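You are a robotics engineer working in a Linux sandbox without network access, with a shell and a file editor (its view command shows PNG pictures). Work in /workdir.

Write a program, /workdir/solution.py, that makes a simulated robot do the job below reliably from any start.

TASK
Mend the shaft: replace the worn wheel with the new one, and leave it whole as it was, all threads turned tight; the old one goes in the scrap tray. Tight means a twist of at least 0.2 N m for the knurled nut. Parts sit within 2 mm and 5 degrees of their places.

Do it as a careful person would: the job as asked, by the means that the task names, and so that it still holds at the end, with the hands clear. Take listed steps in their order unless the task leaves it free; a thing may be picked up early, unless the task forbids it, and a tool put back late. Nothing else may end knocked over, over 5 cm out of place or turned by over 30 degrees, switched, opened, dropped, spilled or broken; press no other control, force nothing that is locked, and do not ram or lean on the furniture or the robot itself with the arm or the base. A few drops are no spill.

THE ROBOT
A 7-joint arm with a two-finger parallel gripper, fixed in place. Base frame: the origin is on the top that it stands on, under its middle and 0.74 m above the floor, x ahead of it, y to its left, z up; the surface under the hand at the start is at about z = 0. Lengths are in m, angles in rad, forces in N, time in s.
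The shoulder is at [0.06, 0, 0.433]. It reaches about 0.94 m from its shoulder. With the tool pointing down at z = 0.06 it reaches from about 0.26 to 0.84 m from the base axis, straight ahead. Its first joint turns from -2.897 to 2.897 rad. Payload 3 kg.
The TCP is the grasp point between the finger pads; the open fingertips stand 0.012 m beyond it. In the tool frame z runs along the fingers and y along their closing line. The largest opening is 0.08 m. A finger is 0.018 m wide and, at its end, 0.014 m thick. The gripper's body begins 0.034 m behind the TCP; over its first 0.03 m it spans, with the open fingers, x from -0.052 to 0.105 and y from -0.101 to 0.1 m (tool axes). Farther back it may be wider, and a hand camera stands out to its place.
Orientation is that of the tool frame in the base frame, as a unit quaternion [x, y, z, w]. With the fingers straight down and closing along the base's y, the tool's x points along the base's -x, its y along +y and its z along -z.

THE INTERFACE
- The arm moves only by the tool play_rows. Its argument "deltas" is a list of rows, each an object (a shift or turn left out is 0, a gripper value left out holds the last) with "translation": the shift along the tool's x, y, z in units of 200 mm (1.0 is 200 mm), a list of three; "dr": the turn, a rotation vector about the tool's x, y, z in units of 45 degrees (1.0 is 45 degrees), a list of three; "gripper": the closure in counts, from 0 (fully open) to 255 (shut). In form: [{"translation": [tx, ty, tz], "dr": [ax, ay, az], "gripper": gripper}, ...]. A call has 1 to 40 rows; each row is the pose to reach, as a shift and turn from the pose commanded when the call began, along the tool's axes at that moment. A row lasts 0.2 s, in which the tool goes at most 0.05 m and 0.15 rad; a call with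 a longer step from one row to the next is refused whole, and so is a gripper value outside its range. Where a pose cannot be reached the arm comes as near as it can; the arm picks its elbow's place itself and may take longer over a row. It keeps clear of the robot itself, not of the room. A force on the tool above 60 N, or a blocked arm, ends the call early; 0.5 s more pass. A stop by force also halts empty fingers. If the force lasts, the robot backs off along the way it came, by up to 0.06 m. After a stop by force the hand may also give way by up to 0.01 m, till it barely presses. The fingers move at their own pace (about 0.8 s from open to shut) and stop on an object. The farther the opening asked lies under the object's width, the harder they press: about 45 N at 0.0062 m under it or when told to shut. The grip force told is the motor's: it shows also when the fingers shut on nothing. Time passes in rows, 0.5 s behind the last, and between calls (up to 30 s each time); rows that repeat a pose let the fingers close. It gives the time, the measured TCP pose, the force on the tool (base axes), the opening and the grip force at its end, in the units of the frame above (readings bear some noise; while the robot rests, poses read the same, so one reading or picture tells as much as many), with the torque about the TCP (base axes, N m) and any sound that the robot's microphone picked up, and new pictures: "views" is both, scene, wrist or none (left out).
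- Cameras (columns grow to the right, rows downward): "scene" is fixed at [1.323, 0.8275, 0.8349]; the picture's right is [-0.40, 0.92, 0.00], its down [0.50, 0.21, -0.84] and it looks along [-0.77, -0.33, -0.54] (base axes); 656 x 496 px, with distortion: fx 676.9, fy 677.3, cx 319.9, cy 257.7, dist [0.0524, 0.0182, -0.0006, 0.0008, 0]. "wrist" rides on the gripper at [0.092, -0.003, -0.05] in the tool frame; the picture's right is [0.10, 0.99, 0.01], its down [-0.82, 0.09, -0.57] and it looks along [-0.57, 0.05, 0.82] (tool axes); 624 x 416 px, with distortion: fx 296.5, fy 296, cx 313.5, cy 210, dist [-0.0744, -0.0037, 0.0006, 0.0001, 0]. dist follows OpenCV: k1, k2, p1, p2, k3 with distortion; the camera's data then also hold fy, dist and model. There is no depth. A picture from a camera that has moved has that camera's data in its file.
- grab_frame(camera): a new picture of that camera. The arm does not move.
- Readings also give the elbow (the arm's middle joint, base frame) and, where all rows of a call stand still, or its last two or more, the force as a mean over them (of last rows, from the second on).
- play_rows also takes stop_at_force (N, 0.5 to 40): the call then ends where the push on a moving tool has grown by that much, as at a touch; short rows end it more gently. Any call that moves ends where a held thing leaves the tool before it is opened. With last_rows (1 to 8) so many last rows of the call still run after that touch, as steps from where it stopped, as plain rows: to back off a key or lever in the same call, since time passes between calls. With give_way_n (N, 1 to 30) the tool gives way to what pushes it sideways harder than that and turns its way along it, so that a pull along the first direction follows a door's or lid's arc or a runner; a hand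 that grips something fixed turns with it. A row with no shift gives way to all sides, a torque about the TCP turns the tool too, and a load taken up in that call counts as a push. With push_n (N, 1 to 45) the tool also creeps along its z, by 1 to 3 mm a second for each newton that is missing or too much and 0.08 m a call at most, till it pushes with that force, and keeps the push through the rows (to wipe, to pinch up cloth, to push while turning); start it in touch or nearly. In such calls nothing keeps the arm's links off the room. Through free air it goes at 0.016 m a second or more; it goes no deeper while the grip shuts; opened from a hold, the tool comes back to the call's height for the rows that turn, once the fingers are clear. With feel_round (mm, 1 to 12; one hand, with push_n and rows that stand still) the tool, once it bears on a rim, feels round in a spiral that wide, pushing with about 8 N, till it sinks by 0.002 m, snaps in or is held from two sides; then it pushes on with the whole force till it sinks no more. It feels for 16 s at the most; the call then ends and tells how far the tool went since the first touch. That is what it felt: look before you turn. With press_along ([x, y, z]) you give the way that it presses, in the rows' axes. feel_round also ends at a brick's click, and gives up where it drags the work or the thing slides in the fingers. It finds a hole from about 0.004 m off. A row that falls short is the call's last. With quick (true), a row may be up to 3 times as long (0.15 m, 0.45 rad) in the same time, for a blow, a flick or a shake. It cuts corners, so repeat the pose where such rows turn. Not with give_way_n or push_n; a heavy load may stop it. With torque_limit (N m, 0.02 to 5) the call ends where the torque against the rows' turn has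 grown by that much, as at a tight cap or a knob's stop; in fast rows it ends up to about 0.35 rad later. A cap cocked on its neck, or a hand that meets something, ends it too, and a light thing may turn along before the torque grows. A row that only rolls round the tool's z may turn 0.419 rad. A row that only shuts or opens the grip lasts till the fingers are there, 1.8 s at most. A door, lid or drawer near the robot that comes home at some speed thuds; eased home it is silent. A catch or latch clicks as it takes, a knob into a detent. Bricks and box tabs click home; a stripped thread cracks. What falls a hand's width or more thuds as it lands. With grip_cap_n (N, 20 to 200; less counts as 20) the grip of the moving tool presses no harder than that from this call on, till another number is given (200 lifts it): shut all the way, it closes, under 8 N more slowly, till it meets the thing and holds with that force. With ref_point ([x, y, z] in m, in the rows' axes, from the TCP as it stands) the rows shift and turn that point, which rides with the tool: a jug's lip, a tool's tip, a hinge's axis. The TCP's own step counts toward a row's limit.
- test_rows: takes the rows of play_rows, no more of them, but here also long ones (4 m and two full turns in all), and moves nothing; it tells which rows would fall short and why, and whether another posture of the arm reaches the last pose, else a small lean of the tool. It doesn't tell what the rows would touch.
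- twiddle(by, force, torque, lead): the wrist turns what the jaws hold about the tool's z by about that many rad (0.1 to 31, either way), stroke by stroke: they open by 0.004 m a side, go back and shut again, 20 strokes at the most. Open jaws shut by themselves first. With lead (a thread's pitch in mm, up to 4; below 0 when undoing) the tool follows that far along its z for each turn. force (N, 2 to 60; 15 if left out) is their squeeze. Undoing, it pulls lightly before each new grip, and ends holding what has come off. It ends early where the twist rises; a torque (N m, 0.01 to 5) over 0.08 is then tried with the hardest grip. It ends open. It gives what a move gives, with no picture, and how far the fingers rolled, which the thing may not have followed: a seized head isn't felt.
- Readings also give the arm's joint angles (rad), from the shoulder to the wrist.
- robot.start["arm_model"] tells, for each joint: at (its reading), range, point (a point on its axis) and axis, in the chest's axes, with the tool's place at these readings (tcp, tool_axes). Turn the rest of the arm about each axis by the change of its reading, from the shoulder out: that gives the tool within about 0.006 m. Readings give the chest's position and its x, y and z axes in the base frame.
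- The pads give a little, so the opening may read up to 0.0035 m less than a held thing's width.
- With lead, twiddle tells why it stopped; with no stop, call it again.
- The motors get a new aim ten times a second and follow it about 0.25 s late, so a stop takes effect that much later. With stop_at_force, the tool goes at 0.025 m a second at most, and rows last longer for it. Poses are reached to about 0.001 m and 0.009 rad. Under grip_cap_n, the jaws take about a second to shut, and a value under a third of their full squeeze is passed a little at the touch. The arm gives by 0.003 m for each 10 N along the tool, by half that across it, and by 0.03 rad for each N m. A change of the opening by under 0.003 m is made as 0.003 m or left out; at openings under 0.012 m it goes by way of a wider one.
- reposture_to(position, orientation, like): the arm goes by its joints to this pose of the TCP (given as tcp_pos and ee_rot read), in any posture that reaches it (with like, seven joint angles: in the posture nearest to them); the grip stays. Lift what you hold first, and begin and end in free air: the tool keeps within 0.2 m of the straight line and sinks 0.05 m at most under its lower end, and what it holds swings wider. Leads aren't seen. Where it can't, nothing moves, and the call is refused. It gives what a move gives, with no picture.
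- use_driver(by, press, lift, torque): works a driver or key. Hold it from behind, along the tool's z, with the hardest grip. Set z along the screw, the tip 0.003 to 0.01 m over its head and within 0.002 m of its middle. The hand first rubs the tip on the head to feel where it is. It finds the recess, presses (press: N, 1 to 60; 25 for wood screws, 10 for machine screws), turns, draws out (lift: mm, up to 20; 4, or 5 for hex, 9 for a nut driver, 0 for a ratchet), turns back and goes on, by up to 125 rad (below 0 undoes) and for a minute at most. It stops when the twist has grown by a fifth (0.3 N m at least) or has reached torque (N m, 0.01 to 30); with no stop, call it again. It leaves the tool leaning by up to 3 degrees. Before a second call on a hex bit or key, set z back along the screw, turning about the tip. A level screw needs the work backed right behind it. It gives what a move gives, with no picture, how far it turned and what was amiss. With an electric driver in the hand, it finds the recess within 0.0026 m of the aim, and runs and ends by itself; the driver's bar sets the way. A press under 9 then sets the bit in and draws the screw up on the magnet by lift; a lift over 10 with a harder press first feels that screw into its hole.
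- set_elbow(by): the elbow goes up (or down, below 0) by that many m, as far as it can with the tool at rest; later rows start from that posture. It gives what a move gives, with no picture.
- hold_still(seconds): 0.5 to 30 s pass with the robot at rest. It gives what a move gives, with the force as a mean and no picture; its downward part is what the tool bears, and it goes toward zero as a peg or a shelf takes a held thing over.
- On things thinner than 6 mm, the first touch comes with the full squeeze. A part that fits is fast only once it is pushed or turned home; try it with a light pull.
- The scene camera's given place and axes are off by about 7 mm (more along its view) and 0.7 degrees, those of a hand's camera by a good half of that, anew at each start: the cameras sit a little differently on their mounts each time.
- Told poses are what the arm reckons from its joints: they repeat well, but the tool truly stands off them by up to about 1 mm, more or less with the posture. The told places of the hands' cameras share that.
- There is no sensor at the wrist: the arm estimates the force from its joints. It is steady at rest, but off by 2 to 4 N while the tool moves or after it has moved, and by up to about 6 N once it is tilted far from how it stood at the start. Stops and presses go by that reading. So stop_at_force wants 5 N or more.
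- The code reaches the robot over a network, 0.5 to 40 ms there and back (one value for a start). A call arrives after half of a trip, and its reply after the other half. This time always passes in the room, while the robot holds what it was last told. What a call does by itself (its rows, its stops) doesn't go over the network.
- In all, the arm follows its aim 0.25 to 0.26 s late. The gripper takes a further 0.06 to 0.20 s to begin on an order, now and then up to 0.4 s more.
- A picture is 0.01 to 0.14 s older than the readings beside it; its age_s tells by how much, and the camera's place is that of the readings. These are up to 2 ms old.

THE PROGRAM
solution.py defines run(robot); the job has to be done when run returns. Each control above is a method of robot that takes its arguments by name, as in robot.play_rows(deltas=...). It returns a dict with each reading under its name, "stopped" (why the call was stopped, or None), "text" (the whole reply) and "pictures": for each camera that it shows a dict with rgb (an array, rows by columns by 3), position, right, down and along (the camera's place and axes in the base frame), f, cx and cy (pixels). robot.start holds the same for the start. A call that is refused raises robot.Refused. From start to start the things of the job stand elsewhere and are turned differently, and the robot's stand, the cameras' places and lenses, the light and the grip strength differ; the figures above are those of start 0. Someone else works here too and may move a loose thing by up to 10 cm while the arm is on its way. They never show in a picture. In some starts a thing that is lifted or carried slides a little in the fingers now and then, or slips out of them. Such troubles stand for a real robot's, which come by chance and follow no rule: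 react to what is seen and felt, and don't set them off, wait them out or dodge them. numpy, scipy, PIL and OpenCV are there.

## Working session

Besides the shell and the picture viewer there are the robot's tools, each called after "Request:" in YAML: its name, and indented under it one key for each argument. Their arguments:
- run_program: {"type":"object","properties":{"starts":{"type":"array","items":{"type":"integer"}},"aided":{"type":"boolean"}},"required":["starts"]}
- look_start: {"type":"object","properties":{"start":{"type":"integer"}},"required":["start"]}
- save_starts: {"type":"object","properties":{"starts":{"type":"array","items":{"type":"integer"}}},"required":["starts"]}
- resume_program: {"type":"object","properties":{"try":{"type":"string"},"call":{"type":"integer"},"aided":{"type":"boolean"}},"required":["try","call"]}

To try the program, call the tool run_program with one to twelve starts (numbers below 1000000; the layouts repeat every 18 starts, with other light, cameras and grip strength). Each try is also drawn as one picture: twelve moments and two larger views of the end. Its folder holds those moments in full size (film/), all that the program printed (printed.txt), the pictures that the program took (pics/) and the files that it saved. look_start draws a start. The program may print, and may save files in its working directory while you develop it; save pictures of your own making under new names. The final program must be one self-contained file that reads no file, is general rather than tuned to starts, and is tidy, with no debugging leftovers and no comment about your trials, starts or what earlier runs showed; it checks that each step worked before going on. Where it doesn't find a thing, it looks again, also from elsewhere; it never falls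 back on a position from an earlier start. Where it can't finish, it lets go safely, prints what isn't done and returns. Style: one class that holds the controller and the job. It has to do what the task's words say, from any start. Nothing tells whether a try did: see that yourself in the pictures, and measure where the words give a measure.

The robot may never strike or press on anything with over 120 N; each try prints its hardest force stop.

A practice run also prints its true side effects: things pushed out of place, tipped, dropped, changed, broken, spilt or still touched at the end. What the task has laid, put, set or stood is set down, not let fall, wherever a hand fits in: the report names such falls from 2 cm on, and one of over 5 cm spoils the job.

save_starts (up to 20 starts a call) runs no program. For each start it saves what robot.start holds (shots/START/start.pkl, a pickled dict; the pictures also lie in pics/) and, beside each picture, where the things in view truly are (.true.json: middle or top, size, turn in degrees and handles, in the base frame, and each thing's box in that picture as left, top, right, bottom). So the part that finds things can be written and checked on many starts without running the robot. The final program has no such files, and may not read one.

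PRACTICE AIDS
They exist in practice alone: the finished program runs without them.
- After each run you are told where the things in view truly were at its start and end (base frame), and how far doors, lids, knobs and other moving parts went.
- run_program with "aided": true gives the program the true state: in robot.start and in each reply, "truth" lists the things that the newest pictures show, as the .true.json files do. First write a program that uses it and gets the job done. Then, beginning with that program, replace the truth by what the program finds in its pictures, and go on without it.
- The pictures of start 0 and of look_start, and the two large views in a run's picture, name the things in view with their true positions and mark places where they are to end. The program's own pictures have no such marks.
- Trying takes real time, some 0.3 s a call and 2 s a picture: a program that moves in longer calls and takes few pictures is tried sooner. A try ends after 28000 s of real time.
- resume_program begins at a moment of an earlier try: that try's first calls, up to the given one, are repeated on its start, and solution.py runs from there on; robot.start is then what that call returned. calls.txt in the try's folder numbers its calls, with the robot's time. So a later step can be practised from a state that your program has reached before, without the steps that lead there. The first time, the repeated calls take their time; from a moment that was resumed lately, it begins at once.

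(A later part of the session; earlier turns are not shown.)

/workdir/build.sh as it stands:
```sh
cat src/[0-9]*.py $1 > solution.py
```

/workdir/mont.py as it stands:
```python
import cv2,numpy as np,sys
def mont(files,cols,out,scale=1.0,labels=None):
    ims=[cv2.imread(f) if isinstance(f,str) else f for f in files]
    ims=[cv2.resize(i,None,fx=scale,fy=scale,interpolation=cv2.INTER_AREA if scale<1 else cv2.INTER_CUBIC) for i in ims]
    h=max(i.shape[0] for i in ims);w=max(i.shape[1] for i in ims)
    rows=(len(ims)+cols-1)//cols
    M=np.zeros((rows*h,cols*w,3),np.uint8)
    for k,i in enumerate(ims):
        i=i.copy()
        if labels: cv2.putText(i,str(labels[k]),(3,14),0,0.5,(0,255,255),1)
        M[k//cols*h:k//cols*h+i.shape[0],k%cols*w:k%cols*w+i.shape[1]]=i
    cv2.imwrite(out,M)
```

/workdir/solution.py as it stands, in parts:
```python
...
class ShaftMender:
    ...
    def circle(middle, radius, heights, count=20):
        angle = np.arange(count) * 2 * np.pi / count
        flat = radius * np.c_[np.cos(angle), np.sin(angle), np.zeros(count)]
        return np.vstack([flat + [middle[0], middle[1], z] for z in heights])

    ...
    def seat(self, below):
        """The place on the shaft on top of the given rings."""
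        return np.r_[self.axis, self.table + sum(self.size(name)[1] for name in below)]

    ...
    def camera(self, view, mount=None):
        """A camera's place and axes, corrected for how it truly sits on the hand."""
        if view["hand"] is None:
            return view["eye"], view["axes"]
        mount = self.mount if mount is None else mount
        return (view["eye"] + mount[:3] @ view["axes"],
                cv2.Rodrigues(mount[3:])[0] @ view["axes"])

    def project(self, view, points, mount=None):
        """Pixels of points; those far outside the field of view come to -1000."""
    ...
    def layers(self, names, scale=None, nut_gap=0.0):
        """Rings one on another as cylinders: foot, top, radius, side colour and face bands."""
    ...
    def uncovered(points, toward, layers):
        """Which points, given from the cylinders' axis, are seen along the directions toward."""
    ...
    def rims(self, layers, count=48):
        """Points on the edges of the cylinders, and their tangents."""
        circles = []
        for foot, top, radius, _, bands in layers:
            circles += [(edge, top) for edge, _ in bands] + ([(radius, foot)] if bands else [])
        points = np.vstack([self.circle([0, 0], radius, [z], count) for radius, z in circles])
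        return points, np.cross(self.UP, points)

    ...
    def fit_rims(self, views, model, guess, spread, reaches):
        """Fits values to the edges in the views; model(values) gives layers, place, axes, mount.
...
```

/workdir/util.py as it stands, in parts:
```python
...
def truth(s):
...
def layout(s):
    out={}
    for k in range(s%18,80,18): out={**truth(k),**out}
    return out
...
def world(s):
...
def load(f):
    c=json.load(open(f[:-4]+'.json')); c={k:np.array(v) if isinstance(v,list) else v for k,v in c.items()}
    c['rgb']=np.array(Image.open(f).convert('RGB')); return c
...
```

```bash
cd /workdir && cat src/30_vision.py src/40_find.py
```

```text
    # ------------------------------------------------------------------ seeing

    @staticmethod
    def tones(rgb):
        """Brightness, red against green and yellow against blue, on a logarithmic scale."""
        r, g, b = np.moveaxis(np.log(np.asarray(rgb, np.float32) + 12), -1, 0)
        return np.stack([(r + g + b) / 6, r - g, (r + g) / 2 - b], axis=-1)

    def look(self, camera="wrist"):
        return self.as_view(self.robot.grab_frame(camera=camera)["pictures"][camera], camera)

    def as_view(self, picture, camera):
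        rgb = cv2.GaussianBlur(np.asarray(picture["rgb"], np.float32), (0, 0), 0.6)
        return {
            "rgb": rgb, "tones": self.tones(rgb), "eye": np.array(picture["position"], float),
            "axes": np.array([picture["right"], picture["down"], picture["along"]], float),
            "focal": np.array([picture["f"], picture.get("fy", picture["f"])]),
            "middle": np.array([picture["cx"], picture["cy"]]),
            "dist": np.array(picture.get("dist", np.zeros(5))),
            "hand": (self.pos, self.rot, self.width, self.held) if camera == "wrist" else None,
        }

    def camera(self, view, mount=None):
        """A camera's place and axes, corrected for how it truly sits on the hand."""
        if view["hand"] is None:
            return view["eye"], view["axes"]
        mount = self.mount if mount is None else mount
        return (view["eye"] + mount[:3] @ view["axes"],
                cv2.Rodrigues(mount[3:])[0] @ view["axes"])

    def project(self, view, points, mount=None):
        """Pixels of points; those far outside the field of view come to -1000."""
        eye, axes = self.camera(view, mount)
        local = (points - eye) @ axes.T
        depth = np.maximum(local[..., 2], 1e-3)
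        x, y = local[..., 0] / depth, local[..., 1] / depth
        k1, k2, p1, p2, k3 = view["dist"]
        r2 = x * x + y * y
        gain = 1 + r2 * (k1 + r2 * (k2 + r2 * k3))
        bent = np.stack([x * gain + 2 * p1 * x * y + p2 * (r2 + 2 * x * x),
                         y * gain + p1 * (r2 + 2 * y * y) + 2 * p2 * x * y], axis=-1)
        pixels = bent * view["focal"] + view["middle"]
        pixels[r2 > 1.4 * np.sum((view["middle"] / view["focal"]) ** 2)] = -1000
        return pixels

    @staticmethod
    def sample(image, pixels):
        return cv2.remap(image, pixels.astype(np.float32), None, cv2.INTER_LINEAR,
                         borderMode=cv2.BORDER_REPLICATE)

    def in_sight(self, view, points, margin=0.003):
        """Which points lie in the picture and not behind the hand or what it holds."""
        pixels = self.project(view, points)
        seen = np.all((pixels > 4) & (pixels < np.array(view["rgb"].shape[1::-1]) - 5), axis=-1)
        if view["hand"] is None:
            return seen
        pos, rot, width, held = view["hand"]
        side = width / 2
        finger = np.array([[[-0.009, side, -0.008], [0.009, side + 0.014, 0.012]],
                           [[-0.011, side + 0.004, -0.034], [0.011, side + 0.027, -0.008]]])
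        boxes = [self.HAND[0], *finger, *np.sort(finger * [1, -1, 1], axis=1)]
        if held:
            boxes.append(np.array([[-side - 0.008, -side, -side], [side, side, side + 0.012]]))
        eye = (self.camera(view)[0] - pos) @ rot
        ray = (points - pos) @ rot - eye + 1e-9
        for low, high in boxes:
            a, b = (low - margin - eye) / ray, (high + margin - eye) / ray
            enter, leave = np.minimum(a, b).max(-1), np.maximum(a, b).min(-1)
            seen &= (enter > leave) | (enter > 1) | (leave < 0)
        return seen

    def layers(self, names, scale=None, nut_gap=0.0):
        """Rings one on another as cylinders: foot, top, radius, side colour and face bands."""
        scale = self.scale if scale is None else scale
        found, foot = [], 0.0
        for name in names:
            radius, thickness, side, bands = self.RINGS[name]
            foot += nut_gap if name == "nut" else 0.0
            found.append((foot, foot + scale * thickness, scale * radius, side,
                          [(scale * edge, colour) for edge, colour in bands]))
            foot += scale * thickness
        if "boss" in names:
            for radius, top in (self.SHAFT, self.STUD):
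                found.append((0.0, scale * top, scale * radius, None, []))
        return found

    @staticmethod
    def uncovered(points, toward, layers):
        """Which points, given from the cylinders' axis, are seen along the directions toward."""
        toward = np.broadcast_to(toward, points.shape)
        run = toward[:, :2] / np.maximum(toward[:, 2:], 1e-3)
        nearest = -(points[:, :2] * run).sum(1) / np.maximum((run ** 2).sum(1), 1e-9)
        seen = np.ones(len(points), bool)
        for foot, top, radius, _, _ in layers:
            low, high = np.maximum(foot - points[:, 2], 0), top - points[:, 2]
            passing = points[:, :2] + run * np.clip(nearest, low, high)[:, None]
            seen &= (high < 1e-4) | (np.linalg.norm(passing, axis=1) > radius - 1e-4)
        return seen

    def patches(self, layers, ground, elevation):
        """Places, tones and apparent areas of the patches seen from +x at this elevation."""
        points, colours, areas = [], [], []
        ground_radius, ground_colour = ground
        mat = (0.0, 0.0, ground_radius, None, [(ground_radius, ground_colour), (layers[0][2], None)])
        for foot, top, radius, side, bands in [mat] + layers:
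            for (outer, colour), (inner, _) in zip(bands, bands[1:] + [(0.0, None)]):
                for middle in inner + (outer - inner) * np.array([0.3, 0.75] if colour else []):
                    points += list(self.circle([0, 0], middle, [top], 12))
                    colours += [colour] * 12
                    areas += [middle * (outer - inner) * np.pi / 12 * np.sin(elevation)] * 12
            for angle in np.radians([-60, -28, 0, 28, 60] if side else []):
                for share in (0.27, 0.73):
                    points.append(radius * self.heading(angle) + (foot + share * (top - foot)) * self.UP)
                    colours.append(side)
                    areas.append(radius * (top - foot) * np.cos(angle) * np.cos(elevation) / 3.8)
        points = np.array(points)
        seen = self.uncovered(points, np.array([np.cos(elevation), 0, np.sin(elevation)]), layers)
        tones = self.tones([self.COLOURS[c] for c in colours]) - self.tones(self.COLOURS["table"])
        return points[seen], tones[seen], np.array(areas)[seen]

    def table_tone(self, view):
        """The tone that most of the table has in this picture, as a white balance."""
        if "table" not in view:
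            middle = np.array([0.45, 0.0]) if self.axis is None else self.axis
            points = self.grid(middle, 0.4, 0.015)
            seen = points[self.in_sight(view, points)]
            tones = self.sample(view["tones"], self.project(view, (seen if len(seen) else points)[None]))[0]
            alike = np.linalg.norm(tones[::5, None, 1:] - tones[:, 1:], axis=2) < 0.03
            grey = np.exp(-(tones[::5, 1] / 0.2) ** 2)
            view["table"] = tones[alike[np.argmax(alike.sum(1) * grey)]].mean(0)
        return view["table"]

    def grid(self, middle, reach, step):
        run = np.arange(-reach, reach + step / 2, step)
        x, y = np.meshgrid(middle[0] + run, middle[1] + run)
        return np.c_[x.ravel(), y.ravel(), np.full(x.size, self.table)]

    def likeness(self, view, layers, ground, places):
        """For each place, how well (up to 1) the picture shows the cylinders standing there."""
        toward = self.camera(view)[0] - places - layers[-1][1] / 2 * self.UP
        level = np.linalg.norm(toward[:, :2], axis=1) + 1e-9
        steps = np.round(np.arctan2(toward[:, 2], level) / 0.1)
        white = self.table_tone(view)
        score = np.zeros(len(places))
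        for step in np.unique(steps):
            points, tones, areas = self.patches(layers, ground, np.clip(0.1 * step, 0.1, 1.55))
            weight = areas / areas.sum()
            tones[:, 0] -= weight @ tones[:, 0]
            power = weight @ (tones ** 2).sum(1)
            chosen = np.flatnonzero(steps == step)
            for part in np.array_split(chosen, len(chosen) // 2000 + 1):
                cos, sin = (toward[part, :2] / level[part, None]).T[:, :, None]
                turned = np.stack([cos * points[:, 0] - sin * points[:, 1],
                                   sin * points[:, 0] + cos * points[:, 1],
                                   np.ones_like(cos) * points[:, 2]], axis=-1)
                seen = self.sample(view["tones"], self.project(view, places[part, None] + turned)) - white
                seen[..., 0] -= (seen[..., 0] @ weight)[:, None]
                shared, own = (seen * tones).sum(2) @ weight, (seen ** 2).sum(2) @ weight
                gain = np.clip(np.sqrt(own / power), 0.7, 1.4)
                score[part] = 2 * gain * shared / (own + gain ** 2 * power)
        return score

    def best_place(self, views, layers, ground, places):
        """The place that the views together speak for most, and how strongly."""
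        total, count = np.zeros(len(places)), np.zeros(len(places))
        for view in views:
            seen = self.in_sight(view, places + layers[-1][1] / 2 * self.UP)
            if seen.any():
                total[seen] += np.maximum(self.likeness(view, layers, ground, places[seen]), 0) ** 2
                count[seen] += 1
        score = np.sqrt(total / np.maximum(count, 1.0 if len(views) == 1 else 1.3))
        return places[np.argmax(score)].copy(), score.max()

    def rims(self, layers, count=48):
        """Points on the edges of the cylinders, and their tangents."""
        circles = []
        for foot, top, radius, _, bands in layers:
            circles += [(edge, top) for edge, _ in bands] + ([(radius, foot)] if bands else [])
        points = np.vstack([self.circle([0, 0], radius, [z], count) for radius, z in circles])
        return points, np.cross(self.UP, points)

    def edges_near(self, view, points, tangents, reach):
        """The picture's edges within reach pixels of the points: pixels, normals and weights."""
        pixels = self.project(view, points)
        along = self.project(view, points + 0.01 * tangents) - pixels
        normals = along[:, ::-1] * [1, -1] / (np.linalg.norm(along, axis=1)[:, None] + 1e-9)
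        offsets = np.arange(-reach - 0.75, reach + 0.76, 0.25)
        strip = self.sample(view["rgb"], pixels[:, None] + offsets[:, None] * normals[:, None])
        slope, offsets = np.linalg.norm(strip[:, 4:] - strip[:, :-4], axis=2), offsets[3:-3]
        peaks = (slope[:, 1:-1] >= slope[:, :-2]) & (slope[:, 1:-1] > slope[:, 2:])
        strength = slope[:, 1:-1] * peaks
        best = np.argmax(strength * np.exp(-(offsets / reach) ** 2), axis=1)
        strength = strength[np.arange(len(best)), best]
        return pixels + offsets[best, None] * normals, normals, np.clip((strength - 4) / 16, 0, 1)

    def fit_rims(self, views, model, guess, spread, reaches):
        """Fits values to the edges in the views; model(values) gives layers, place, axes, mount.

        Returns the values and the share of the rims that lie on an edge.
        """
        def world(values):
            layers, place, axes, mount = model(values)
            return self.rims(layers)[0] @ axes.T + place, mount

        def misses(values):
            points, mount = world(values)
            return np.concatenate([((self.project(view, points[seen], mount) - pixels) * normals).sum(1)
                                   for view, seen, pixels, normals, _ in found])

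        values = np.array(guess, float)
        for reach in reaches:
            layers, place, axes, self.mount = model(values)
            local, tangents = self.rims(layers)
            points, found = world(values)[0], []
            for view in views:
                bare = dict(view, hand=view["hand"][:3] + (None,))
                toward = (self.camera(view)[0] - points) @ axes
                seen = self.uncovered(local, toward, layers) & self.in_sight(bare, points, 0.001)
                if seen.any():
                    found.append((view, seen, *self.edges_near(view, points[seen],
                                                               tangents[seen] @ axes.T, reach)))
            if not found:
                return values, 0.0
            strength = np.concatenate([entry[4] for entry in found])
            weight = np.sqrt(strength / (1 + (2 * misses(values) / reach) ** 4)) / 2
            values = least_squares(lambda v: np.r_[weight * misses(v), (v - guess) / spread], values,
                                   x_scale=spread, method="lm", max_nfev=4 * len(values) + 4).x
        return values, np.mean(strength * (np.abs(misses(values)) < 0.8))

    # ---------------------------------------------------------- finding things

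    def spot_shaft(self, views, middle, reach, step):
        places = self.grid(middle, reach, step)
        distance = np.linalg.norm((places - self.shoulder)[:, :2], axis=1)
        places = places[(distance > 0.2) & (distance < 0.9) & (places[:, 0] > -0.2)]
        return self.best_place(views, self.layers(self.stack, nut_gap=0.002),
                               (self.PLATE[1], "green"), places)

    def fit_shaft(self, views):
        """Fits the shaft's place and size and the camera's mount to close views from all round.

        Returns the gap under the nut and how well the model fits.
        """
        lift = 0.1 * self.UP
        marks = [self.project(view, self.spot_shaft([view], self.axis, 0.03, 0.001)[0][None] + lift)
                 for view in views]

        def misses(v):
            off = [self.project(view, v[None, :3] + lift, np.r_[v[3:], 0, 0, 0]) - mark
                   for view, mark in zip(views, marks)]
            return np.r_[np.ravel(off) / 2, v[2:] / [0.01, 0.004, 0.004, 0.004]]

        def model(v):
            return self.layers(self.stack, v[3], v[4])[3:], v[:3], np.eye(3), v[5:]

        rough = least_squares(misses, np.r_[self.axis, self.table, self.mount[:3]], x_scale=0.001).x
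        spread = np.array([0.01, 0.01, 0.01, 0.04, 0.004] + [0.005] * 3 + [0.008] * 3)
        values, quality = self.fit_rims(views, model, np.r_[rough[:3], self.scale, 0.002, rough[3:], 0, 0, 0],
                                        spread, (6, 5, 4, 3, 3, 2, 2, 2))
        self.axis, self.table, self.scale, self.mount = values[:2], values[2], values[3], values[5:]
        return values[4], quality

    def fit_plate(self, views):
        """The turn of the shaft's green plate."""
        def greenness(yaw, grow):
            plate = self.scale * self.PLATE
            points = self.outline(self.axis, yaw, plate + grow, [self.table + plate[2]])
            seen = [self.sample(view["tones"], self.project(view, points[None]))[0][self.in_sight(view, points)]
                    for view in views]
            return -np.mean(np.clip(np.vstack(seen)[:, 1], -1, 0.1) + np.vstack(seen)[:, 0])

        return max(np.radians(np.arange(0, 180, 3)), key=lambda a: greenness(a, -0.004) - greenness(a, 0.005))

    def rays(self, view, pixels):
        (fx, fy), (cx, cy) = view["focal"], view["middle"]
        flat = cv2.undistortPointsIter(np.array(pixels, float)[:, None],
                                       np.array([[fx, 0, cx], [0, fy, cy], [0, 0, 1]]), view["dist"],
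                                       None, None, (cv2.TERM_CRITERIA_COUNT, 40, 0))[:, 0]
        rays = np.c_[flat, np.ones(len(flat))] @ self.camera(view)[1]
        return rays / np.linalg.norm(rays, axis=1)[:, None]

    def textured_points(self, views):
        """Points in space, from features that two views share."""
        sift, found, points = cv2.SIFT_create(contrastThreshold=0.015), [], [np.zeros((0, 3))]
        for view in views:
            grey = view["rgb"].mean(2)
            keys, codes = sift.detectAndCompute(np.uint8(np.clip(grey * 110 / grey.mean(), 0, 255)), None)
            if len(keys) > 2:
                found.append((self.camera(view)[0], self.rays(view, [key.pt for key in keys]), codes))
        for k, (eye_a, rays_a, codes_a) in enumerate(found):
            for eye_b, rays_b, codes_b in found[:k]:
                for first, second in cv2.BFMatcher().knnMatch(codes_a, codes_b, k=2):
                    a, b = rays_a[first.queryIdx], rays_b[first.trainIdx]
                    if first.distance < 0.85 * second.distance and a @ b < 0.995:
                        s, t = np.linalg.lstsq(np.c_[a, -b], eye_b - eye_a, rcond=None)[0]
                        if min(s, t) > 0.15 and np.linalg.norm(eye_a + s * a - eye_b - t * b) < 0.005:
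                            points.append((eye_a + s * a + eye_b + t * b)[None] / 2)
        return np.vstack(points)

    def find_leaflet(self, views):
        """Points on the leaning leaflet and its stand, found by its print; None if it is not seen."""
        points = self.textured_points(views) - np.r_[self.axis, self.table]
        points = points[(points[:, 2] > 0.035) & (points[:, 2] < self.LEAFLET_HEIGHT)
                        & (np.linalg.norm(points[:, :2], axis=1) < 0.65)]
        best, yaw, feet = np.zeros(len(points), bool), 0.0, np.arange(0.04, 0.45, 0.004)
        for angle in np.radians(np.arange(0, 360, 1.0)):
            foot = points @ self.heading(angle) - self.LEAFLET_LEAN * points[:, 2]
            on_face = np.abs(foot - feet[:, None]) < 0.008
            if on_face.sum(1).max() > best.sum():
                best, yaw = on_face[np.argmax(on_face.sum(1))], angle
        if best.sum() < 25:
            return None
        back, along = self.heading(yaw), self.heading(yaw + np.pi / 2)
        foot = np.median(points[best] @ back - self.LEAFLET_LEAN * points[best, 2])
        run = np.sort(points[best] @ along)
        run = max(np.split(run, np.flatnonzero(np.diff(run) > 0.07) + 1), key=len)
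        margin = max(0.03, 0.40 - np.ptp(run))
        profile = [(foot + self.LEAFLET_LEAN * z, z) for z in np.linspace(0, self.LEAFLET_HEIGHT, 20)]
        profile += [(foot + 0.2 - 0.18 * z, z) for z in np.linspace(0, self.LEAFLET_HEIGHT, 8)]
        return np.r_[self.axis, self.table] + np.array(
            [u * along + v * back + z * self.UP
             for u in np.linspace(run[0] - margin, run[-1] + margin, 28) for v, z in profile])

    def top_view(self, view, points):
        """The picture's tones, against the table's, on a square grid of points, and which are seen."""
        side = int(round(np.sqrt(len(points))))
        tones = self.sample(view["tones"], self.project(view, points.reshape(side, side, 3)))
        return tones - self.table_tone(view), self.in_sight(view, points).reshape(side, side)

    def behind_shaft(self, view, points):
        column = [(0.0, self.scale * self.STUD[1] + 0.01, 0.031, None, [])]
        return ~self.uncovered(points - self.seat([]), self.camera(view)[0] - points, column)

    def find_tray(self, views, middle, reach):
        """The red tray's middle, yaw and half sizes; None if no whole tray is seen."""
        step = 0.002
        points = self.grid(middle, reach, step) + self.TRAY_RIM * self.UP
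        votes = 0.0
        for view in views:
            tones, seen = self.top_view(view, points)
            seen &= ~self.behind_shaft(view, points).reshape(seen.shape)
            votes = votes + seen * np.where(tones[..., 1] > 0.4, 1.0, -1.1)
        red = cv2.morphologyEx(np.uint8(votes > 0), cv2.MORPH_CLOSE, np.ones((5, 5), np.uint8))
        red = cv2.morphologyEx(red, cv2.MORPH_OPEN, np.ones((3, 3), np.uint8))
        contours = cv2.findContours(red, cv2.RETR_EXTERNAL, cv2.CHAIN_APPROX_SIMPLE)[0]
        for contour in sorted(contours, key=cv2.contourArea, reverse=True):
            centre, sides, angle = cv2.minAreaRect(contour)
            half = (np.array(sides) + 1) * step / 2
            if (0.04 < half.min() < 0.075 and 0.065 < half.max() < 0.11
                    and cv2.contourArea(contour) > 0.7 * np.prod(sides)):
                return points[0, :2] + np.array(centre) * step, np.radians(angle), half
        return None

    def find_bare_table(self, views):
        """Places round the shaft that have nothing but plain table top within 6 cm."""
        step = 0.005
        points = self.grid(self.axis, 0.45, step)
        votes = 0.0
        for view in views:
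            tones, seen = self.top_view(view, points)
            tones = cv2.blur(tones, (2, 2))
            change = cv2.morphologyEx(tones, cv2.MORPH_GRADIENT, np.ones((3, 3), np.uint8))
            plain = (np.linalg.norm(tones[..., 1:], axis=2) < 0.13) & (np.linalg.norm(change, axis=2) < 0.13)
            votes = votes + seen * np.where(plain & (tones[..., 0] > -0.35), 1.0, -0.9)
        room = cv2.distanceTransform(np.pad(np.uint8(votes > 0), 1), cv2.DIST_L2, 5)[1:-1, 1:-1]
        return points.reshape(*room.shape, 3)[::4, ::4][room[::4, ::4] * step > 0.06]
```

```bash
cd /workdir && cat src/dev_collect.py util.py t_survey.py; ls runs
```

```text
def run(robot):
    import time,sys
    sys.stdout=open('log.txt','w',buffering=1)
    np.set_printoptions(precision=4,suppress=True,linewidth=200)
    m=ShaftMender(robot)
    T={}
    def upd(o):
        for x in o['truth']:
            T[x['name'] if 'centre' in x else 'top']=x
    upd(robot.start)
    m.axis=np.array(T['worn wheel']['centre'][:2])
    def shot(tag):
        upd(robot.grab_frame(camera='wrist'))
        print(tag,'err',np.round((m.pos-m.aim_pos)*1e3,1),np.round(Rotation.from_matrix(m.aim_rot.T@m.rot).as_rotvec()*1e3),'j',np.round(m.joints,2),m.stopped or '')
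    b=m.bearing_of(m.axis); r=np.linalg.norm(m.axis-m.shoulder[:2])
    m.move_to_height(.4)
    for db,dr,le in [(-.13,-.11,25),(-.07,-.02,8),(.07,-.02,8),(.13,-.11,25)]:
        d=np.clip(r,.46,.64)+dr
        m.play(m.arc((m.aim_pos,m.aim_rot),m.from_polar([b+db/d,d,.4,0,np.radians(le)])))
        shot('survey')
    w=T['new wheel']; m.table=w['foot_top_z'][0]; m.loose['new wheel']=np.r_[w['centre'][:2],m.table]
    m.plate_yaw=np.radians(T['worn wheel']['yaw'])
    t=T['top']; m.tray=(np.array(t['top'][:2]),np.radians(t['yaw']),np.array(t['size'][:2])/2+.006)
    l=T['leaflet']; y=np.radians(l['yaw']); a,n=m.heading(y),m.heading(y+np.pi/2)
    f=np.r_[l['centre'][:2],m.table]-n*l['size'][1]/2
    m.leaflet=np.array([f+a*u+(n*.52+m.UP)*z for u in np.linspace(-.23,.23,30) for z in np.linspace(0,.285,20)])
    top=np.r_[m.axis,m.tip()+.03]
    for lean,sw in [(0,range(-90,-40,15)),(0,range(75,136,15)),(m.LEAN,range(-120,181,15)),(0,[0,15])]:
        t0=time.process_time(); mer,rot=m.stance(top,lean,.08,['shaft'],sw)
        p=m.grip_point(top,rot)
        print('merit %.2f %.2fs'%(mer,time.process_time()-t0),np.round(np.degrees(m.to_polar(p,rot)[3])),np.round(m.posture(p,rot),2))
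        m.travel(p,rot); shot('calib')
    print('shaft merit',m.stance(m.seat(m.FIXED),m.LEAN,.07,['shaft'])[0])
    p=np.r_[m.tray[0],m.table+.004]
    print('tray',[round(m.stance(p,le,.066)[0],2) for le in (m.LEAN,.4,0)])
    p=m.loose['new wheel']
    S=[m.stance(p,le,.07,['new wheel']) for le in (m.LEAN,.4,0)]
    print('wheel',[round(s[0],2) for s in S])
    S=[s for s in S if s[0]>.5]
    if not S: return
    rot=S[0][1]
    m.travel(m.grip_point(p,rot)+.04*m.UP,rot); shot('wheel')
import cv2,numpy as np,json,pickle,glob,os
from scipy.spatial.transform import Rotation as R
from mont import mont
np.set_printoptions(precision=4,suppress=True,linewidth=160)
def proj(c,P):
    P=np.atleast_2d(P)-np.array(c['position'])
    M=np.array([c['right'],c['down'],c['along']])
    q=P@M.T
    x,y=q[:,0]/q[:,2],q[:,1]/q[:,2]
    k1,k2,p1,p2,k3=c['dist']
    r=x*x+y*y
    g=1+k1*r+k2*r*r+k3*r**3
    return np.c_[c['f']*(x*g+2*p1*x*y+p2*(r+2*x*x))+c['cx'],c['fy']*(y*g+p1*(r+2*y*y)+2*p2*x*y)+c['cy']]
def start(s): return pickle.load(open(f'shots/{s}/start.pkl','rb'))
def truth(s):
    out={}
    for cam in('scene','wrist'):
        for x in json.load(open(f'shots/{s}/pics/000_{cam}.true.json'))['things']:
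            if 'centre' in x:
                n=x['name']
                if n=='brass spacer' and x['centre'][2]<.065: n='low spacer'
                out[n]=x
            else: out['traytop']=x
    return out
def ortho(c,centre,half,res,z,yaw=0):
    a=np.arange(-half,half,res); X,Y=np.meshgrid(a,-a)
    P=np.c_[centre[0]+np.cos(yaw)*X.ravel()-np.sin(yaw)*Y.ravel(),centre[1]+np.sin(yaw)*X.ravel()+np.cos(yaw)*Y.ravel(),np.full(X.size,z)]
    u=proj(c,P).reshape(*X.shape,2).astype(np.float32)
    return cv2.remap(np.ascontiguousarray(c['rgb'][:,:,::-1]),u,None,cv2.INTER_CUBIC)
def layout(s):
    out={}
    for k in range(s%18,80,18): out={**truth(k),**out}
    return out
class Fake:
    def __init__(s,k): s.start=start(k if k<80 else k%18)
def world(s):
    from solution import ShaftMender
    m=ShaftMender(Fake(s)); T=layout(s)
    m.axis=np.array(T['worn wheel']['centre'][:2])
    w=T['new wheel']; m.table=w['foot_top_z'][0]; m.loose['new wheel']=np.r_[w['centre'][:2],m.table]
    m.plate_yaw=np.radians(T['worn wheel']['yaw'])
    t=T['traytop']; m.tray=(np.array(t['top'][:2]),np.radians(t['yaw']),np.array(t['size'][:2])/2+.006)
    if 'leaflet' in T:
        l=T['leaflet']; y=np.radians(l['yaw']); a,n=m.heading(y),m.heading(y+np.pi/2)
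        f=np.r_[l['centre'][:2],m.table]-n*l['size'][1]/2
        m.leaflet=np.array([f+a*u+(n*.52+m.UP)*z for u in np.linspace(-.23,.23,30) for z in np.linspace(0,.285,20)])
    return m
from PIL import Image
def load(f):
    c=json.load(open(f[:-4]+'.json')); c={k:np.array(v) if isinstance(v,list) else v for k,v in c.items()}
    c['rgb']=np.array(Image.open(f).convert('RGB')); return c
def pics(run,cam='wrist'): return [load(f) for f in sorted(glob.glob(f'runs/{run}/pics/*_{cam}.png'))]
from util import *
from solution import ShaftMender
import time,sys
def views_of(m,run):
    P=pics(run); st=m.robot.start; w=st['pictures']['wrist']; A=np.array([w['right'],w['down'],w['along']])
    R0=R.from_quat(st['ee_rot']).as_matrix(); At=A@R0; off=R0.T@(w['position']-np.array(st['tcp_pos']))
    V=[]
    for c in P:
        m.rot=np.array([c['right'],c['down'],c['along']]).T@At; m.pos=c['position']-m.rot@off
        V.append(m.as_view(c,'wrist'))
    return V
if __name__=='__main__':
  ims=[];ims2=[];store={}
  for s in [0,1,2,3,4,5,6,7,8,9,10,12]:
    m=ShaftMender(Fake(s)); W=world(s); T=layout(s); V=views_of(m,f'011_start{s}'); t=time.time()
    p,sc=m.spot_shaft(V[1:5],W.axis+.02,.12,.003); m.axis=p[:2]; e0=(m.axis-W.axis)*1e3
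    L=m.find_leaflet(V[1:5])
    gap,q=m.fit_shaft(V[5:9]); store[s]=(m,V,gap)
    yaw=m.fit_plate(V[1:9]); tr=m.find_tray(V[1:5],m.axis,.5); free=m.find_bare_table(V[1:5])
    print('%2d %.2f'%(s,sc),e0.round(),'fine',((m.axis-W.axis)*1e3).round(1),'z %.1f top %.1f sc %.3f gap %.1f/%.0f q %.2f'%((m.table-W.table)*1e3,(m.seat(m.stack[:-1])[2]-T['end collar']['foot_top_z'][1])*1e3,m.scale,gap*1e3,1e3*(T['knurled nut']['foot_top_z'][0]-T['end collar']['foot_top_z'][1]),q),(m.mount*1e3).round(),'yaw %.0f'%((np.degrees(yaw-W.plate_yaw)+90)%180-90),'tray',None if tr is None else (((tr[0]-W.tray[0])*1e3).round().tolist(),((np.sort(tr[2])-np.sort(W.tray[2]))*1e3).round().tolist()),'%.1fs'%(time.time()-t))
    im=np.zeros((330,330,3),np.uint8)
    def dots(P,c):
        for u in ((P[:,:2]-m.axis)*[1,-1]/.003+165).astype(int): cv2.circle(im,tuple(u),1,c,-1)
    dots(W.obstacles(),(0,0,255)); dots(free,(0,255,0))
    if L is not None: dots(L,(255,255,255))
    ims.append(im)
  mont(ims,4,'v/a.png'); pickle.dump(store,open('v/store.pkl','wb'))
002_start11
003_start11
004_start11
005_start11
006_start11
007_start7
007_start8
011_start0
011_start1
011_start10
011_start12
011_start2
011_start3
011_start4
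011_start5
011_start6
011_start7
011_start8
011_start9
```

```bash
cd /workdir && sh build.sh && python t_survey.py; cat mont.py summ.py; cat base.py; nproc; python -c "
from util import *
T=truth(11)
for k,v in T.items(): print(k,v)"
```

```text
 0 0.69 [-1. -1.] fine [-0.9 -0.2] z 1.6 top 0.4 sc 0.988 gap 3.0/3 q 0.46 [ 3.  2. -2.  2.  6.  0.] yaw 1 tray ([-4.0, -5.0], [2.0, 5.0]) 2.7s
 1 0.72 [-4.  5.] fine [0.3 0.1] z 2.7 top 0.3 sc 1.003 gap 1.8/2 q 0.58 [-4.  1.  1. -0.  4.  1.] yaw 1 tray ([-6.0, -6.0], [3.0, 7.0]) 2.7s
 2 0.68 [-1.  2.] fine [-0.5 -0.1] z -5.2 top -3.4 sc 0.979 gap 2.4/1 q 0.65 [-2.  1. -2. -2. -5.  1.] yaw 77 tray ([-0.0, 3.0], [3.0, 4.0]) 2.9s
 3 0.67 [ 5. -4.] fine [0.1 0.1] z 2.4 top -0.1 sc 0.994 gap 3.3/3 q 0.63 [ 0. -5.  1.  8. -4. -7.] yaw 0 tray ([4.0, 0.0], [1.0, 1.0]) 2.7s
 4 0.69 [-1. -4.] fine [0.4 0.5] z -0.7 top -0.9 sc 0.988 gap 2.8/2 q 0.54 [ 1. -4.  1. 10. -2. -0.] yaw 1 tray ([-3.0, -1.0], [7.0, 3.0]) 3.4s
 5 0.60 [ 2. -4.] fine [ 0.6 -0.4] z 4.3 top 1.1 sc 0.971 gap 0.4/1 q 0.70 [-0. -3. -3.  8. -2. -5.] yaw -2 tray ([4.0, -3.0], [1.0, 0.0]) 2.8s
 6 0.71 [2. 2.] fine [0.2 0.7] z -5.8 top -2.8 sc 0.998 gap 3.3/2 q 0.52 [-4. -5.  4.  0. -3.  2.] yaw 2 tray ([-1.0, -3.0], [5.0, 7.0]) 2.6s
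 7 0.65 [-7. -4.] fine [ 0.1 -0.3] z -5.1 top -2.8 sc 1.001 gap 2.2/2 q 0.65 [-1. -2.  3. 10.  0. -1.] yaw -77 tray ([-1.0, -5.0], [9.0, 5.0]) 2.7s
 8 0.67 [-1. -1.] fine [-0.4 -0.2] z 6.6 top 1.3 sc 0.988 gap 3.9/5 q 0.51 [ 0. -1. -2. 12.  2. -1.] yaw 1 tray ([5.0, 1.0], [0.0, -1.0]) 2.6s
 9 0.65 [-1. -1.] fine [0.1 0.3] z 0.7 top -1.0 sc 1.001 gap 1.4/1 q 0.70 [-0.  1.  0. -4. -5.  2.] yaw 1 tray ([1.0, 1.0], [1.0, 0.0]) 3.1s
10 0.63 [-4.  2.] fine [-0.6 -0.8] z -1.9 top -2.7 sc 0.982 gap 2.0/0 q 0.61 [-4. -3.  1.  0. -2. 10.] yaw 0 tray ([-9.0, -4.0], [3.0, 7.0]) 3.0s
12 0.62 [2. 2.] fine [-0.3  0.1] z 5.3 top 1.9 sc 1.003 gap 2.6/4 q 0.54 [-3. -3.  2.  6. -2.  6.] yaw -1 tray ([3.0, 2.0], [-0.0, -4.0]) 2.4s
import cv2,numpy as np,sys
def mont(files,cols,out,scale=1.0,labels=None):
    ims=[cv2.imread(f) if isinstance(f,str) else f for f in files]
    ims=[cv2.resize(i,None,fx=scale,fy=scale,interpolation=cv2.INTER_AREA if scale<1 else cv2.INTER_CUBIC) for i in ims]
    h=max(i.shape[0] for i in ims);w=max(i.shape[1] for i in ims)
    rows=(len(ims)+cols-1)//cols
    M=np.zeros((rows*h,cols*w,3),np.uint8)
    for k,i in enumerate(ims):
        i=i.copy()
        if labels: cv2.putText(i,str(labels[k]),(3,14),0,0.5,(0,255,255),1)
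        M[k//cols*h:k//cols*h+i.shape[0],k%cols*w:k%cols*w+i.shape[1]]=i
    cv2.imwrite(out,M)
import json,pickle,sys
for s in range(20):
    d=pickle.load(open(f'shots/{s}/start.pkl','rb'))
    t=json.load(open(f'shots/{s}/pics/000_scene.true.json'))['things']
    print('==',s,d['tcp_pos'],d['ee_rot'],'scene',d['pictures']['scene']['position'])
    for x in sorted([x for x in t if 'centre' in x],key=lambda x:(x['name'] in('leaflet','scrap tray') or x['name'].startswith('new'),x['centre'][2])):
        print('   ',x['name'],x['centre'],x['size'],x['yaw'],x['tilt'],x['foot_top_z'])
import numpy as np, pickle, time
from scipy.spatial.transform import Rotation as Rot
np.set_printoptions(precision=4,suppress=True,linewidth=160)
UP=np.array([0,0,1.])
def ori(yaw,tilt=0.):
    h=np.array([np.cos(yaw),np.sin(yaw),0])
    x=np.cos(tilt)*h+np.sin(tilt)*UP; z=np.sin(tilt)*h-np.cos(tilt)*UP
    return np.c_[x,np.cross(z,x),z]
class B:
    def __init__(s,robot):
        s.r=robot; s.take(robot.start); s.n=0
    def take(s,o):
        s.o=o; s.p=np.array(o['tcp_pos']); s.R=Rot.from_quat(o['ee_rot']).as_matrix()
        return o
    def show(s,tag):
        o=s.o
        print(tag,'t',o['clock'],'p',s.p,'F',o['contact_force'],'T',o['wrist_torque'],'w',o['gripper_width'],o['grip_force'],'j7',o['joint angles'][6],'STOP:' if o['stopped'] else '',o['stopped'] or '')
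    def move(s,p,R=None,step=.04,views=None,hold=0,**kw):
        R=s.R if R is None else R
        d=s.R.T@(np.array(p)-s.p); w=Rot.from_matrix(s.R.T@R).as_rotvec()
        n=min(40-hold,int(max(np.linalg.norm(d)/step,np.linalg.norm(w)/.14))+1)
        rows=[dict(translation=list(d*k/n/.2),dr=list(w*k/n/(np.pi/4))) for k in list(range(1,n+1))+[n]*hold]
        if views: kw['views']=views
        s.take(s.r.play_rows(deltas=rows,**kw))
        s.err=(s.p-p)*1000, Rot.from_matrix(s.R@R.T).as_rotvec()*1000
        return s.o
    def grip(s,w,**kw):
        return s.take(s.r.play_rows(deltas=[dict(gripper=int(round(255*(1-w/.08))))],**kw))
    def truth(s,name=None):
        t=s.o['truth']
        if isinstance(t,dict): t=t.get('things',t)
        if name is None: return t
        return sorted([x for x in t if x['name']==name and 'centre' in x],key=lambda x:-x['centre'][2])
2
belt pulley {'name': 'belt pulley', 'centre': [0.475, -0.061, 0.037], 'size': [0.052, 0.052, 0.015], 'yaw': 167.0, 'tilt': 0, 'foot_top_z': [0.029, 0.044], 'box': [212, 131, 237, 158]}
low spacer {'name': 'brass spacer', 'centre': [0.475, -0.061, 0.051], 'size': [0.033, 0.033, 0.013], 'yaw': 167.0, 'tilt': 0, 'foot_top_z': [0.044, 0.058]}
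new wheel {'name': 'new wheel', 'centre': [0.378, 0.117, 0.005], 'size': [0.054, 0.054, 0.017], 'yaw': 65.0, 'tilt': 0, 'foot_top_z': [-0.004, 0.013], 'box': [295, 75, 325, 108]}
brass spacer {'name': 'brass spacer', 'centre': [0.475, -0.061, 0.082], 'size': [0.033, 0.033, 0.013], 'yaw': 167.0, 'tilt': 0, 'foot_top_z': [0.075, 0.089], 'box': [208, 142, 220, 158]}
ball bearing {'name': 'ball bearing', 'centre': [0.475, -0.061, 0.094], 'size': [0.04, 0.04, 0.012], 'yaw': 167.0, 'tilt': 0, 'foot_top_z': [0.089, 0.1], 'box': [194, 142, 218, 166]}
end collar {'name': 'end collar', 'centre': [0.475, -0.061, 0.106], 'size': [0.03, 0.03, 0.012], 'yaw': 167.0, 'tilt': 0, 'foot_top_z': [0.1, 0.112], 'box': [198, 147, 211, 163]}
knurled nut {'name': 'knurled nut', 'centre': [0.475, -0.061, 0.119], 'size': [0.037, 0.035, 0.014], 'yaw': 167.0, 'tilt': 0, 'foot_top_z': [0.112, 0.127], 'box': [183, 147, 209, 170]}
worn wheel {'name': 'worn wheel', 'centre': [0.475, -0.061, 0.066], 'size': [0.052, 0.052, 0.017], 'yaw': 167.0, 'tilt': 0, 'foot_top_z': [0.058, 0.075], 'box': [198, 134, 230, 165]}
traytop {'name': 'scrap tray', 'top': [0.252, -0.075, 0.0], 'size': [0.162, 0.093], 'yaw': 174.0}
```

View /workdir/start0/pics/000_scene.png

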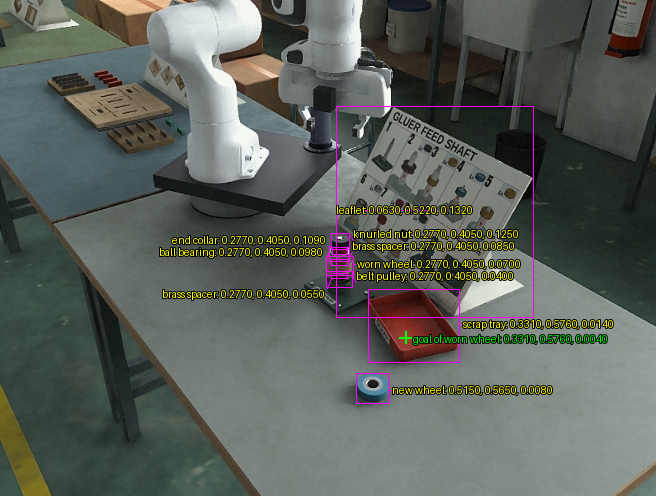

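```bash
cd /workdir && cat > t_over.py <<'E'
from util import *
from solution import ShaftMender
import sys
def overlay(m,v,layers,place,axes=np.eye(3),half=None,size=400,draw=True):
    local,t=m.rims(layers,96); P=local@axes.T+place
    seen=m.uncovered(local,(m.camera(v)[0]-P)@axes,layers)
    u=m.project(v,P); ok=u[:,0]>-900
    c=(u[ok].max(0)+u[ok].min(0))/2; h=half or np.ptp(u[ok],axis=0).max()/2*1.25
    k=size/(2*h); A=np.array([[k,0,size/2-k*c[0]],[0,k,size/2-k*c[1]]])
    im=cv2.warpAffine(np.uint8(np.clip(v['rgb'][:,:,::-1]*1.3,0,255)),A,(size,size),flags=cv2.INTER_CUBIC)
    if draw:
        for q in u[seen]@A[:,:2].T+A[:,2]: cv2.circle(im,tuple(np.round(q).astype(int)),0,(0,255,0),-1)
    return im
if __name__=='__main__':
    S=pickle.load(open('v/store.pkl','rb')); ims=[]
    for s in map(int,sys.argv[1:]):
        m,V,gap=S[s]
        for v in V[5:9]: ims.append(overlay(m,v,m.layers(m.stack,None,gap),m.seat([])))
    mont(ims,4,'v/a.png')
E
python t_over.py 8 6 9
```

```text
(no output)
```

View /workdir/v/a.png

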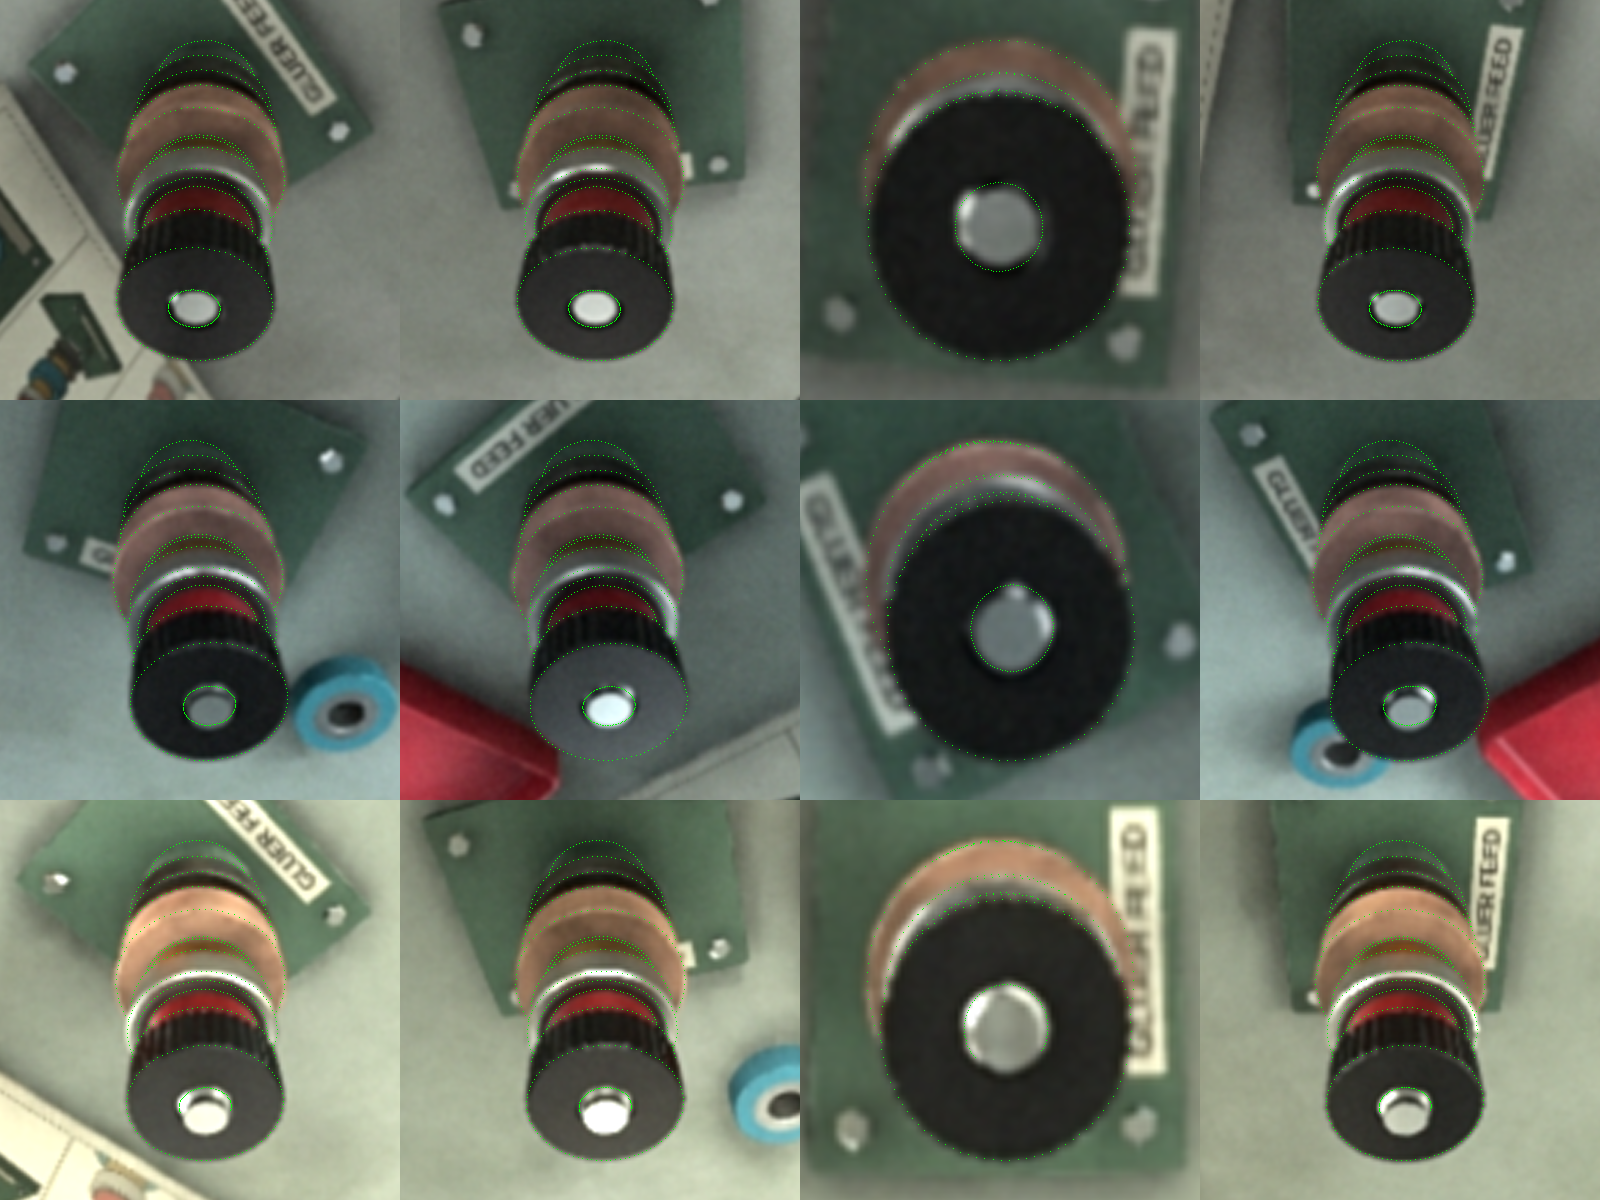

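```bash
cd /workdir && cat > t_fit.py <<'E'
from util import *
from solution import ShaftMender
S=pickle.load(open('v/store.pkl','rb'))
for s,(m,V,gap) in S.items():
    W=world(s); T=layout(s)
    def model(v): return m.layers(m.stack, v[3], v[4])[3:], v[:3], np.eye(3), v[5:]
    spread = np.array([0.01, 0.01, 0.01, 0.04, 0.004] + [0.005] * 3 + [0.008] * 3)
    v,q=m.fit_rims(V[1:9],model,np.r_[m.axis,m.table,m.scale,gap,m.mount],spread,(3,3,2,2,2,2))
    m.axis,m.table,m.scale,m.mount=v[:2],v[2],v[3],v[5:]
    top=T['end collar']['foot_top_z'][1]
    print(s,((m.axis-W.axis)*1e3).round(1),'z %.1f top %.1f sc %.3f true %.3f gap %.1f/%.0f q %.2f'%((m.table-W.table)*1e3,(m.seat(m.stack[:-1])[2]-top)*1e3,m.scale,(top-W.table)/.1151,v[4]*1e3,1e3*(T['knurled nut']['foot_top_z'][0]-top),q),(m.mount*1e3).round(), truth(s)['end collar']['foot_top_z'] if 'end collar' in truth(s) else None, T['end collar']['foot_top_z'])
E
python t_fit.py; python -c "
from util import *
for l in range(3):
  for s in range(l,80,18):
    T=truth(s); print(s,[(k,T[k]['foot_top_z'],T[k]['size'][0]) for k in ('end collar','new wheel','knurled nut') if k in T])
"
```

```text
0 [-0.9 -0.2] z 0.0 top -0.1 sc 0.998 true 0.999 gap 2.6/3 q 0.49 [ 3.  1. -3.  3.  8. -1.] [0.104, 0.115] [0.104, 0.115]
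1 [0.3 0.1] z 0.6 top -0.0 sc 1.019 true 1.025 gap 1.0/2 q 0.60 [-4.  0. -0.  2.  1.  5.] [0.104, 0.115] [0.104, 0.115]
2 [-0.5 -0.1] z -1.0 top -1.7 sc 0.958 true 0.964 gap 1.9/1 q 0.64 [-2.  2.  1.  3. -3. -0.] [0.1, 0.111] [0.1, 0.111]
3 [0.1 0.1] z 1.5 top -0.3 sc 0.999 true 1.017 gap 3.3/3 q 0.64 [ 0. -5.  0.  1. -3. -3.] [0.104, 0.116] [0.104, 0.116]
4 [0.3 0.4] z 0.6 top -0.3 sc 0.982 true 0.990 gap 2.5/2 q 0.58 [ 2. -3.  2.  8.  3. -2.] [0.094, 0.106] [0.094, 0.106]
5 [ 0.6 -0.6] z 0.9 top 0.6 sc 0.996 true 0.999 gap -0.1/1 q 0.68 [  1.  -3.  -5.   1.   4. -10.] [0.1, 0.111] [0.1, 0.111]
6 [0.1 0.7] z -0.5 top -0.7 sc 0.970 true 0.973 gap 2.3/2 q 0.55 [-4. -4.  7.  1. -6.  1.] [0.1, 0.111] [0.1, 0.111]
7 [ 0.  -0.3] z 0.8 top -0.7 sc 0.968 true 0.982 gap 2.0/2 q 0.66 [-1.  0.  6.  7.  1.  1.] [0.099, 0.11] [0.099, 0.11]
8 [-0.5 -0.2] z 2.3 top -0.1 sc 1.012 true 1.034 gap 4.0/5 q 0.56 [ 0. -1. -5.  5. -0. -1.] [0.107, 0.118] [0.107, 0.118]
9 [0.  0.4] z 0.9 top -0.5 sc 1.003 true 1.017 gap 0.7/1 q 0.68 [-0.  1.  0. -3. -5.  2.] [0.098, 0.11] [0.098, 0.11]
10 [-0.6 -0.8] z 1.4 top -1.4 sc 0.965 true 0.990 gap 1.4/0 q 0.60 [-4. -3.  2.  5. -4.  8.] [0.096, 0.108] [0.096, 0.108]
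12 [-0.3  0.1] z 1.2 top 0.5 sc 1.027 true 1.034 gap 2.7/4 q 0.55 [-3. -4. -1.  6. -2. 10.] [0.102, 0.114] [0.102, 0.114]
0 [('end collar', [0.104, 0.115], 0.03), ('new wheel', [0.0, 0.017], 0.054), ('knurled nut', [0.118, 0.132], 0.037)]
18 [('end collar', [0.104, 0.115], 0.03), ('new wheel', [0.0, 0.017], 0.054), ('knurled nut', [0.118, 0.132], 0.037)]
36 [('end collar', [0.104, 0.115], 0.03), ('new wheel', [0.0, 0.017], 0.054), ('knurled nut', [0.118, 0.132], 0.037)]
54 [('end collar', [0.104, 0.115], 0.03), ('new wheel', [0.0, 0.017], 0.054), ('knurled nut', [0.118, 0.132], 0.037)]
72 [('end collar', [0.104, 0.115], 0.03), ('new wheel', [0.0, 0.017], 0.054), ('knurled nut', [0.118, 0.132], 0.037)]
1 [('end collar', [0.104, 0.115], 0.031), ('new wheel', [-0.003, 0.015], 0.055), ('knurled nut', [0.117, 0.131], 0.037)]
19 [('end collar', [0.104, 0.115], 0.031), ('new wheel', [-0.003, 0.015], 0.055), ('knurled nut', [0.117, 0.131], 0.037)]
37 [('end collar', [0.104, 0.115], 0.031), ('new wheel', [-0.003, 0.015], 0.055), ('knurled nut', [0.117, 0.131], 0.037)]
55 [('end collar', [0.104, 0.115], 0.031), ('new wheel', [-0.003, 0.015], 0.055), ('knurled nut', [0.117, 0.131], 0.037)]
73 [('end collar', [0.104, 0.115], 0.031), ('new wheel', [-0.003, 0.015], 0.055), ('knurled nut', [0.117, 0.131], 0.037)]
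2 [('end collar', [0.1, 0.111], 0.029), ('new wheel', [0.0, 0.016], 0.052), ('knurled nut', [0.112, 0.126], 0.035)]
20 [('end collar', [0.1, 0.111], 0.029), ('new wheel', [0.0, 0.016], 0.052), ('knurled nut', [0.112, 0.126], 0.035)]
38 [('end collar', [0.1, 0.111], 0.029), ('new wheel', [0.0, 0.016], 0.052), ('knurled nut', [0.112, 0.126], 0.035)]
56 [('end collar', [0.1, 0.111], 0.029), ('new wheel', [0.0, 0.016], 0.052), ('knurled nut', [0.112, 0.126], 0.035)]
74 [('end collar', [0.1, 0.111], 0.029), ('new wheel', [0.0, 0.016], 0.052), ('knurled nut', [0.112, 0.126], 0.035)]
```

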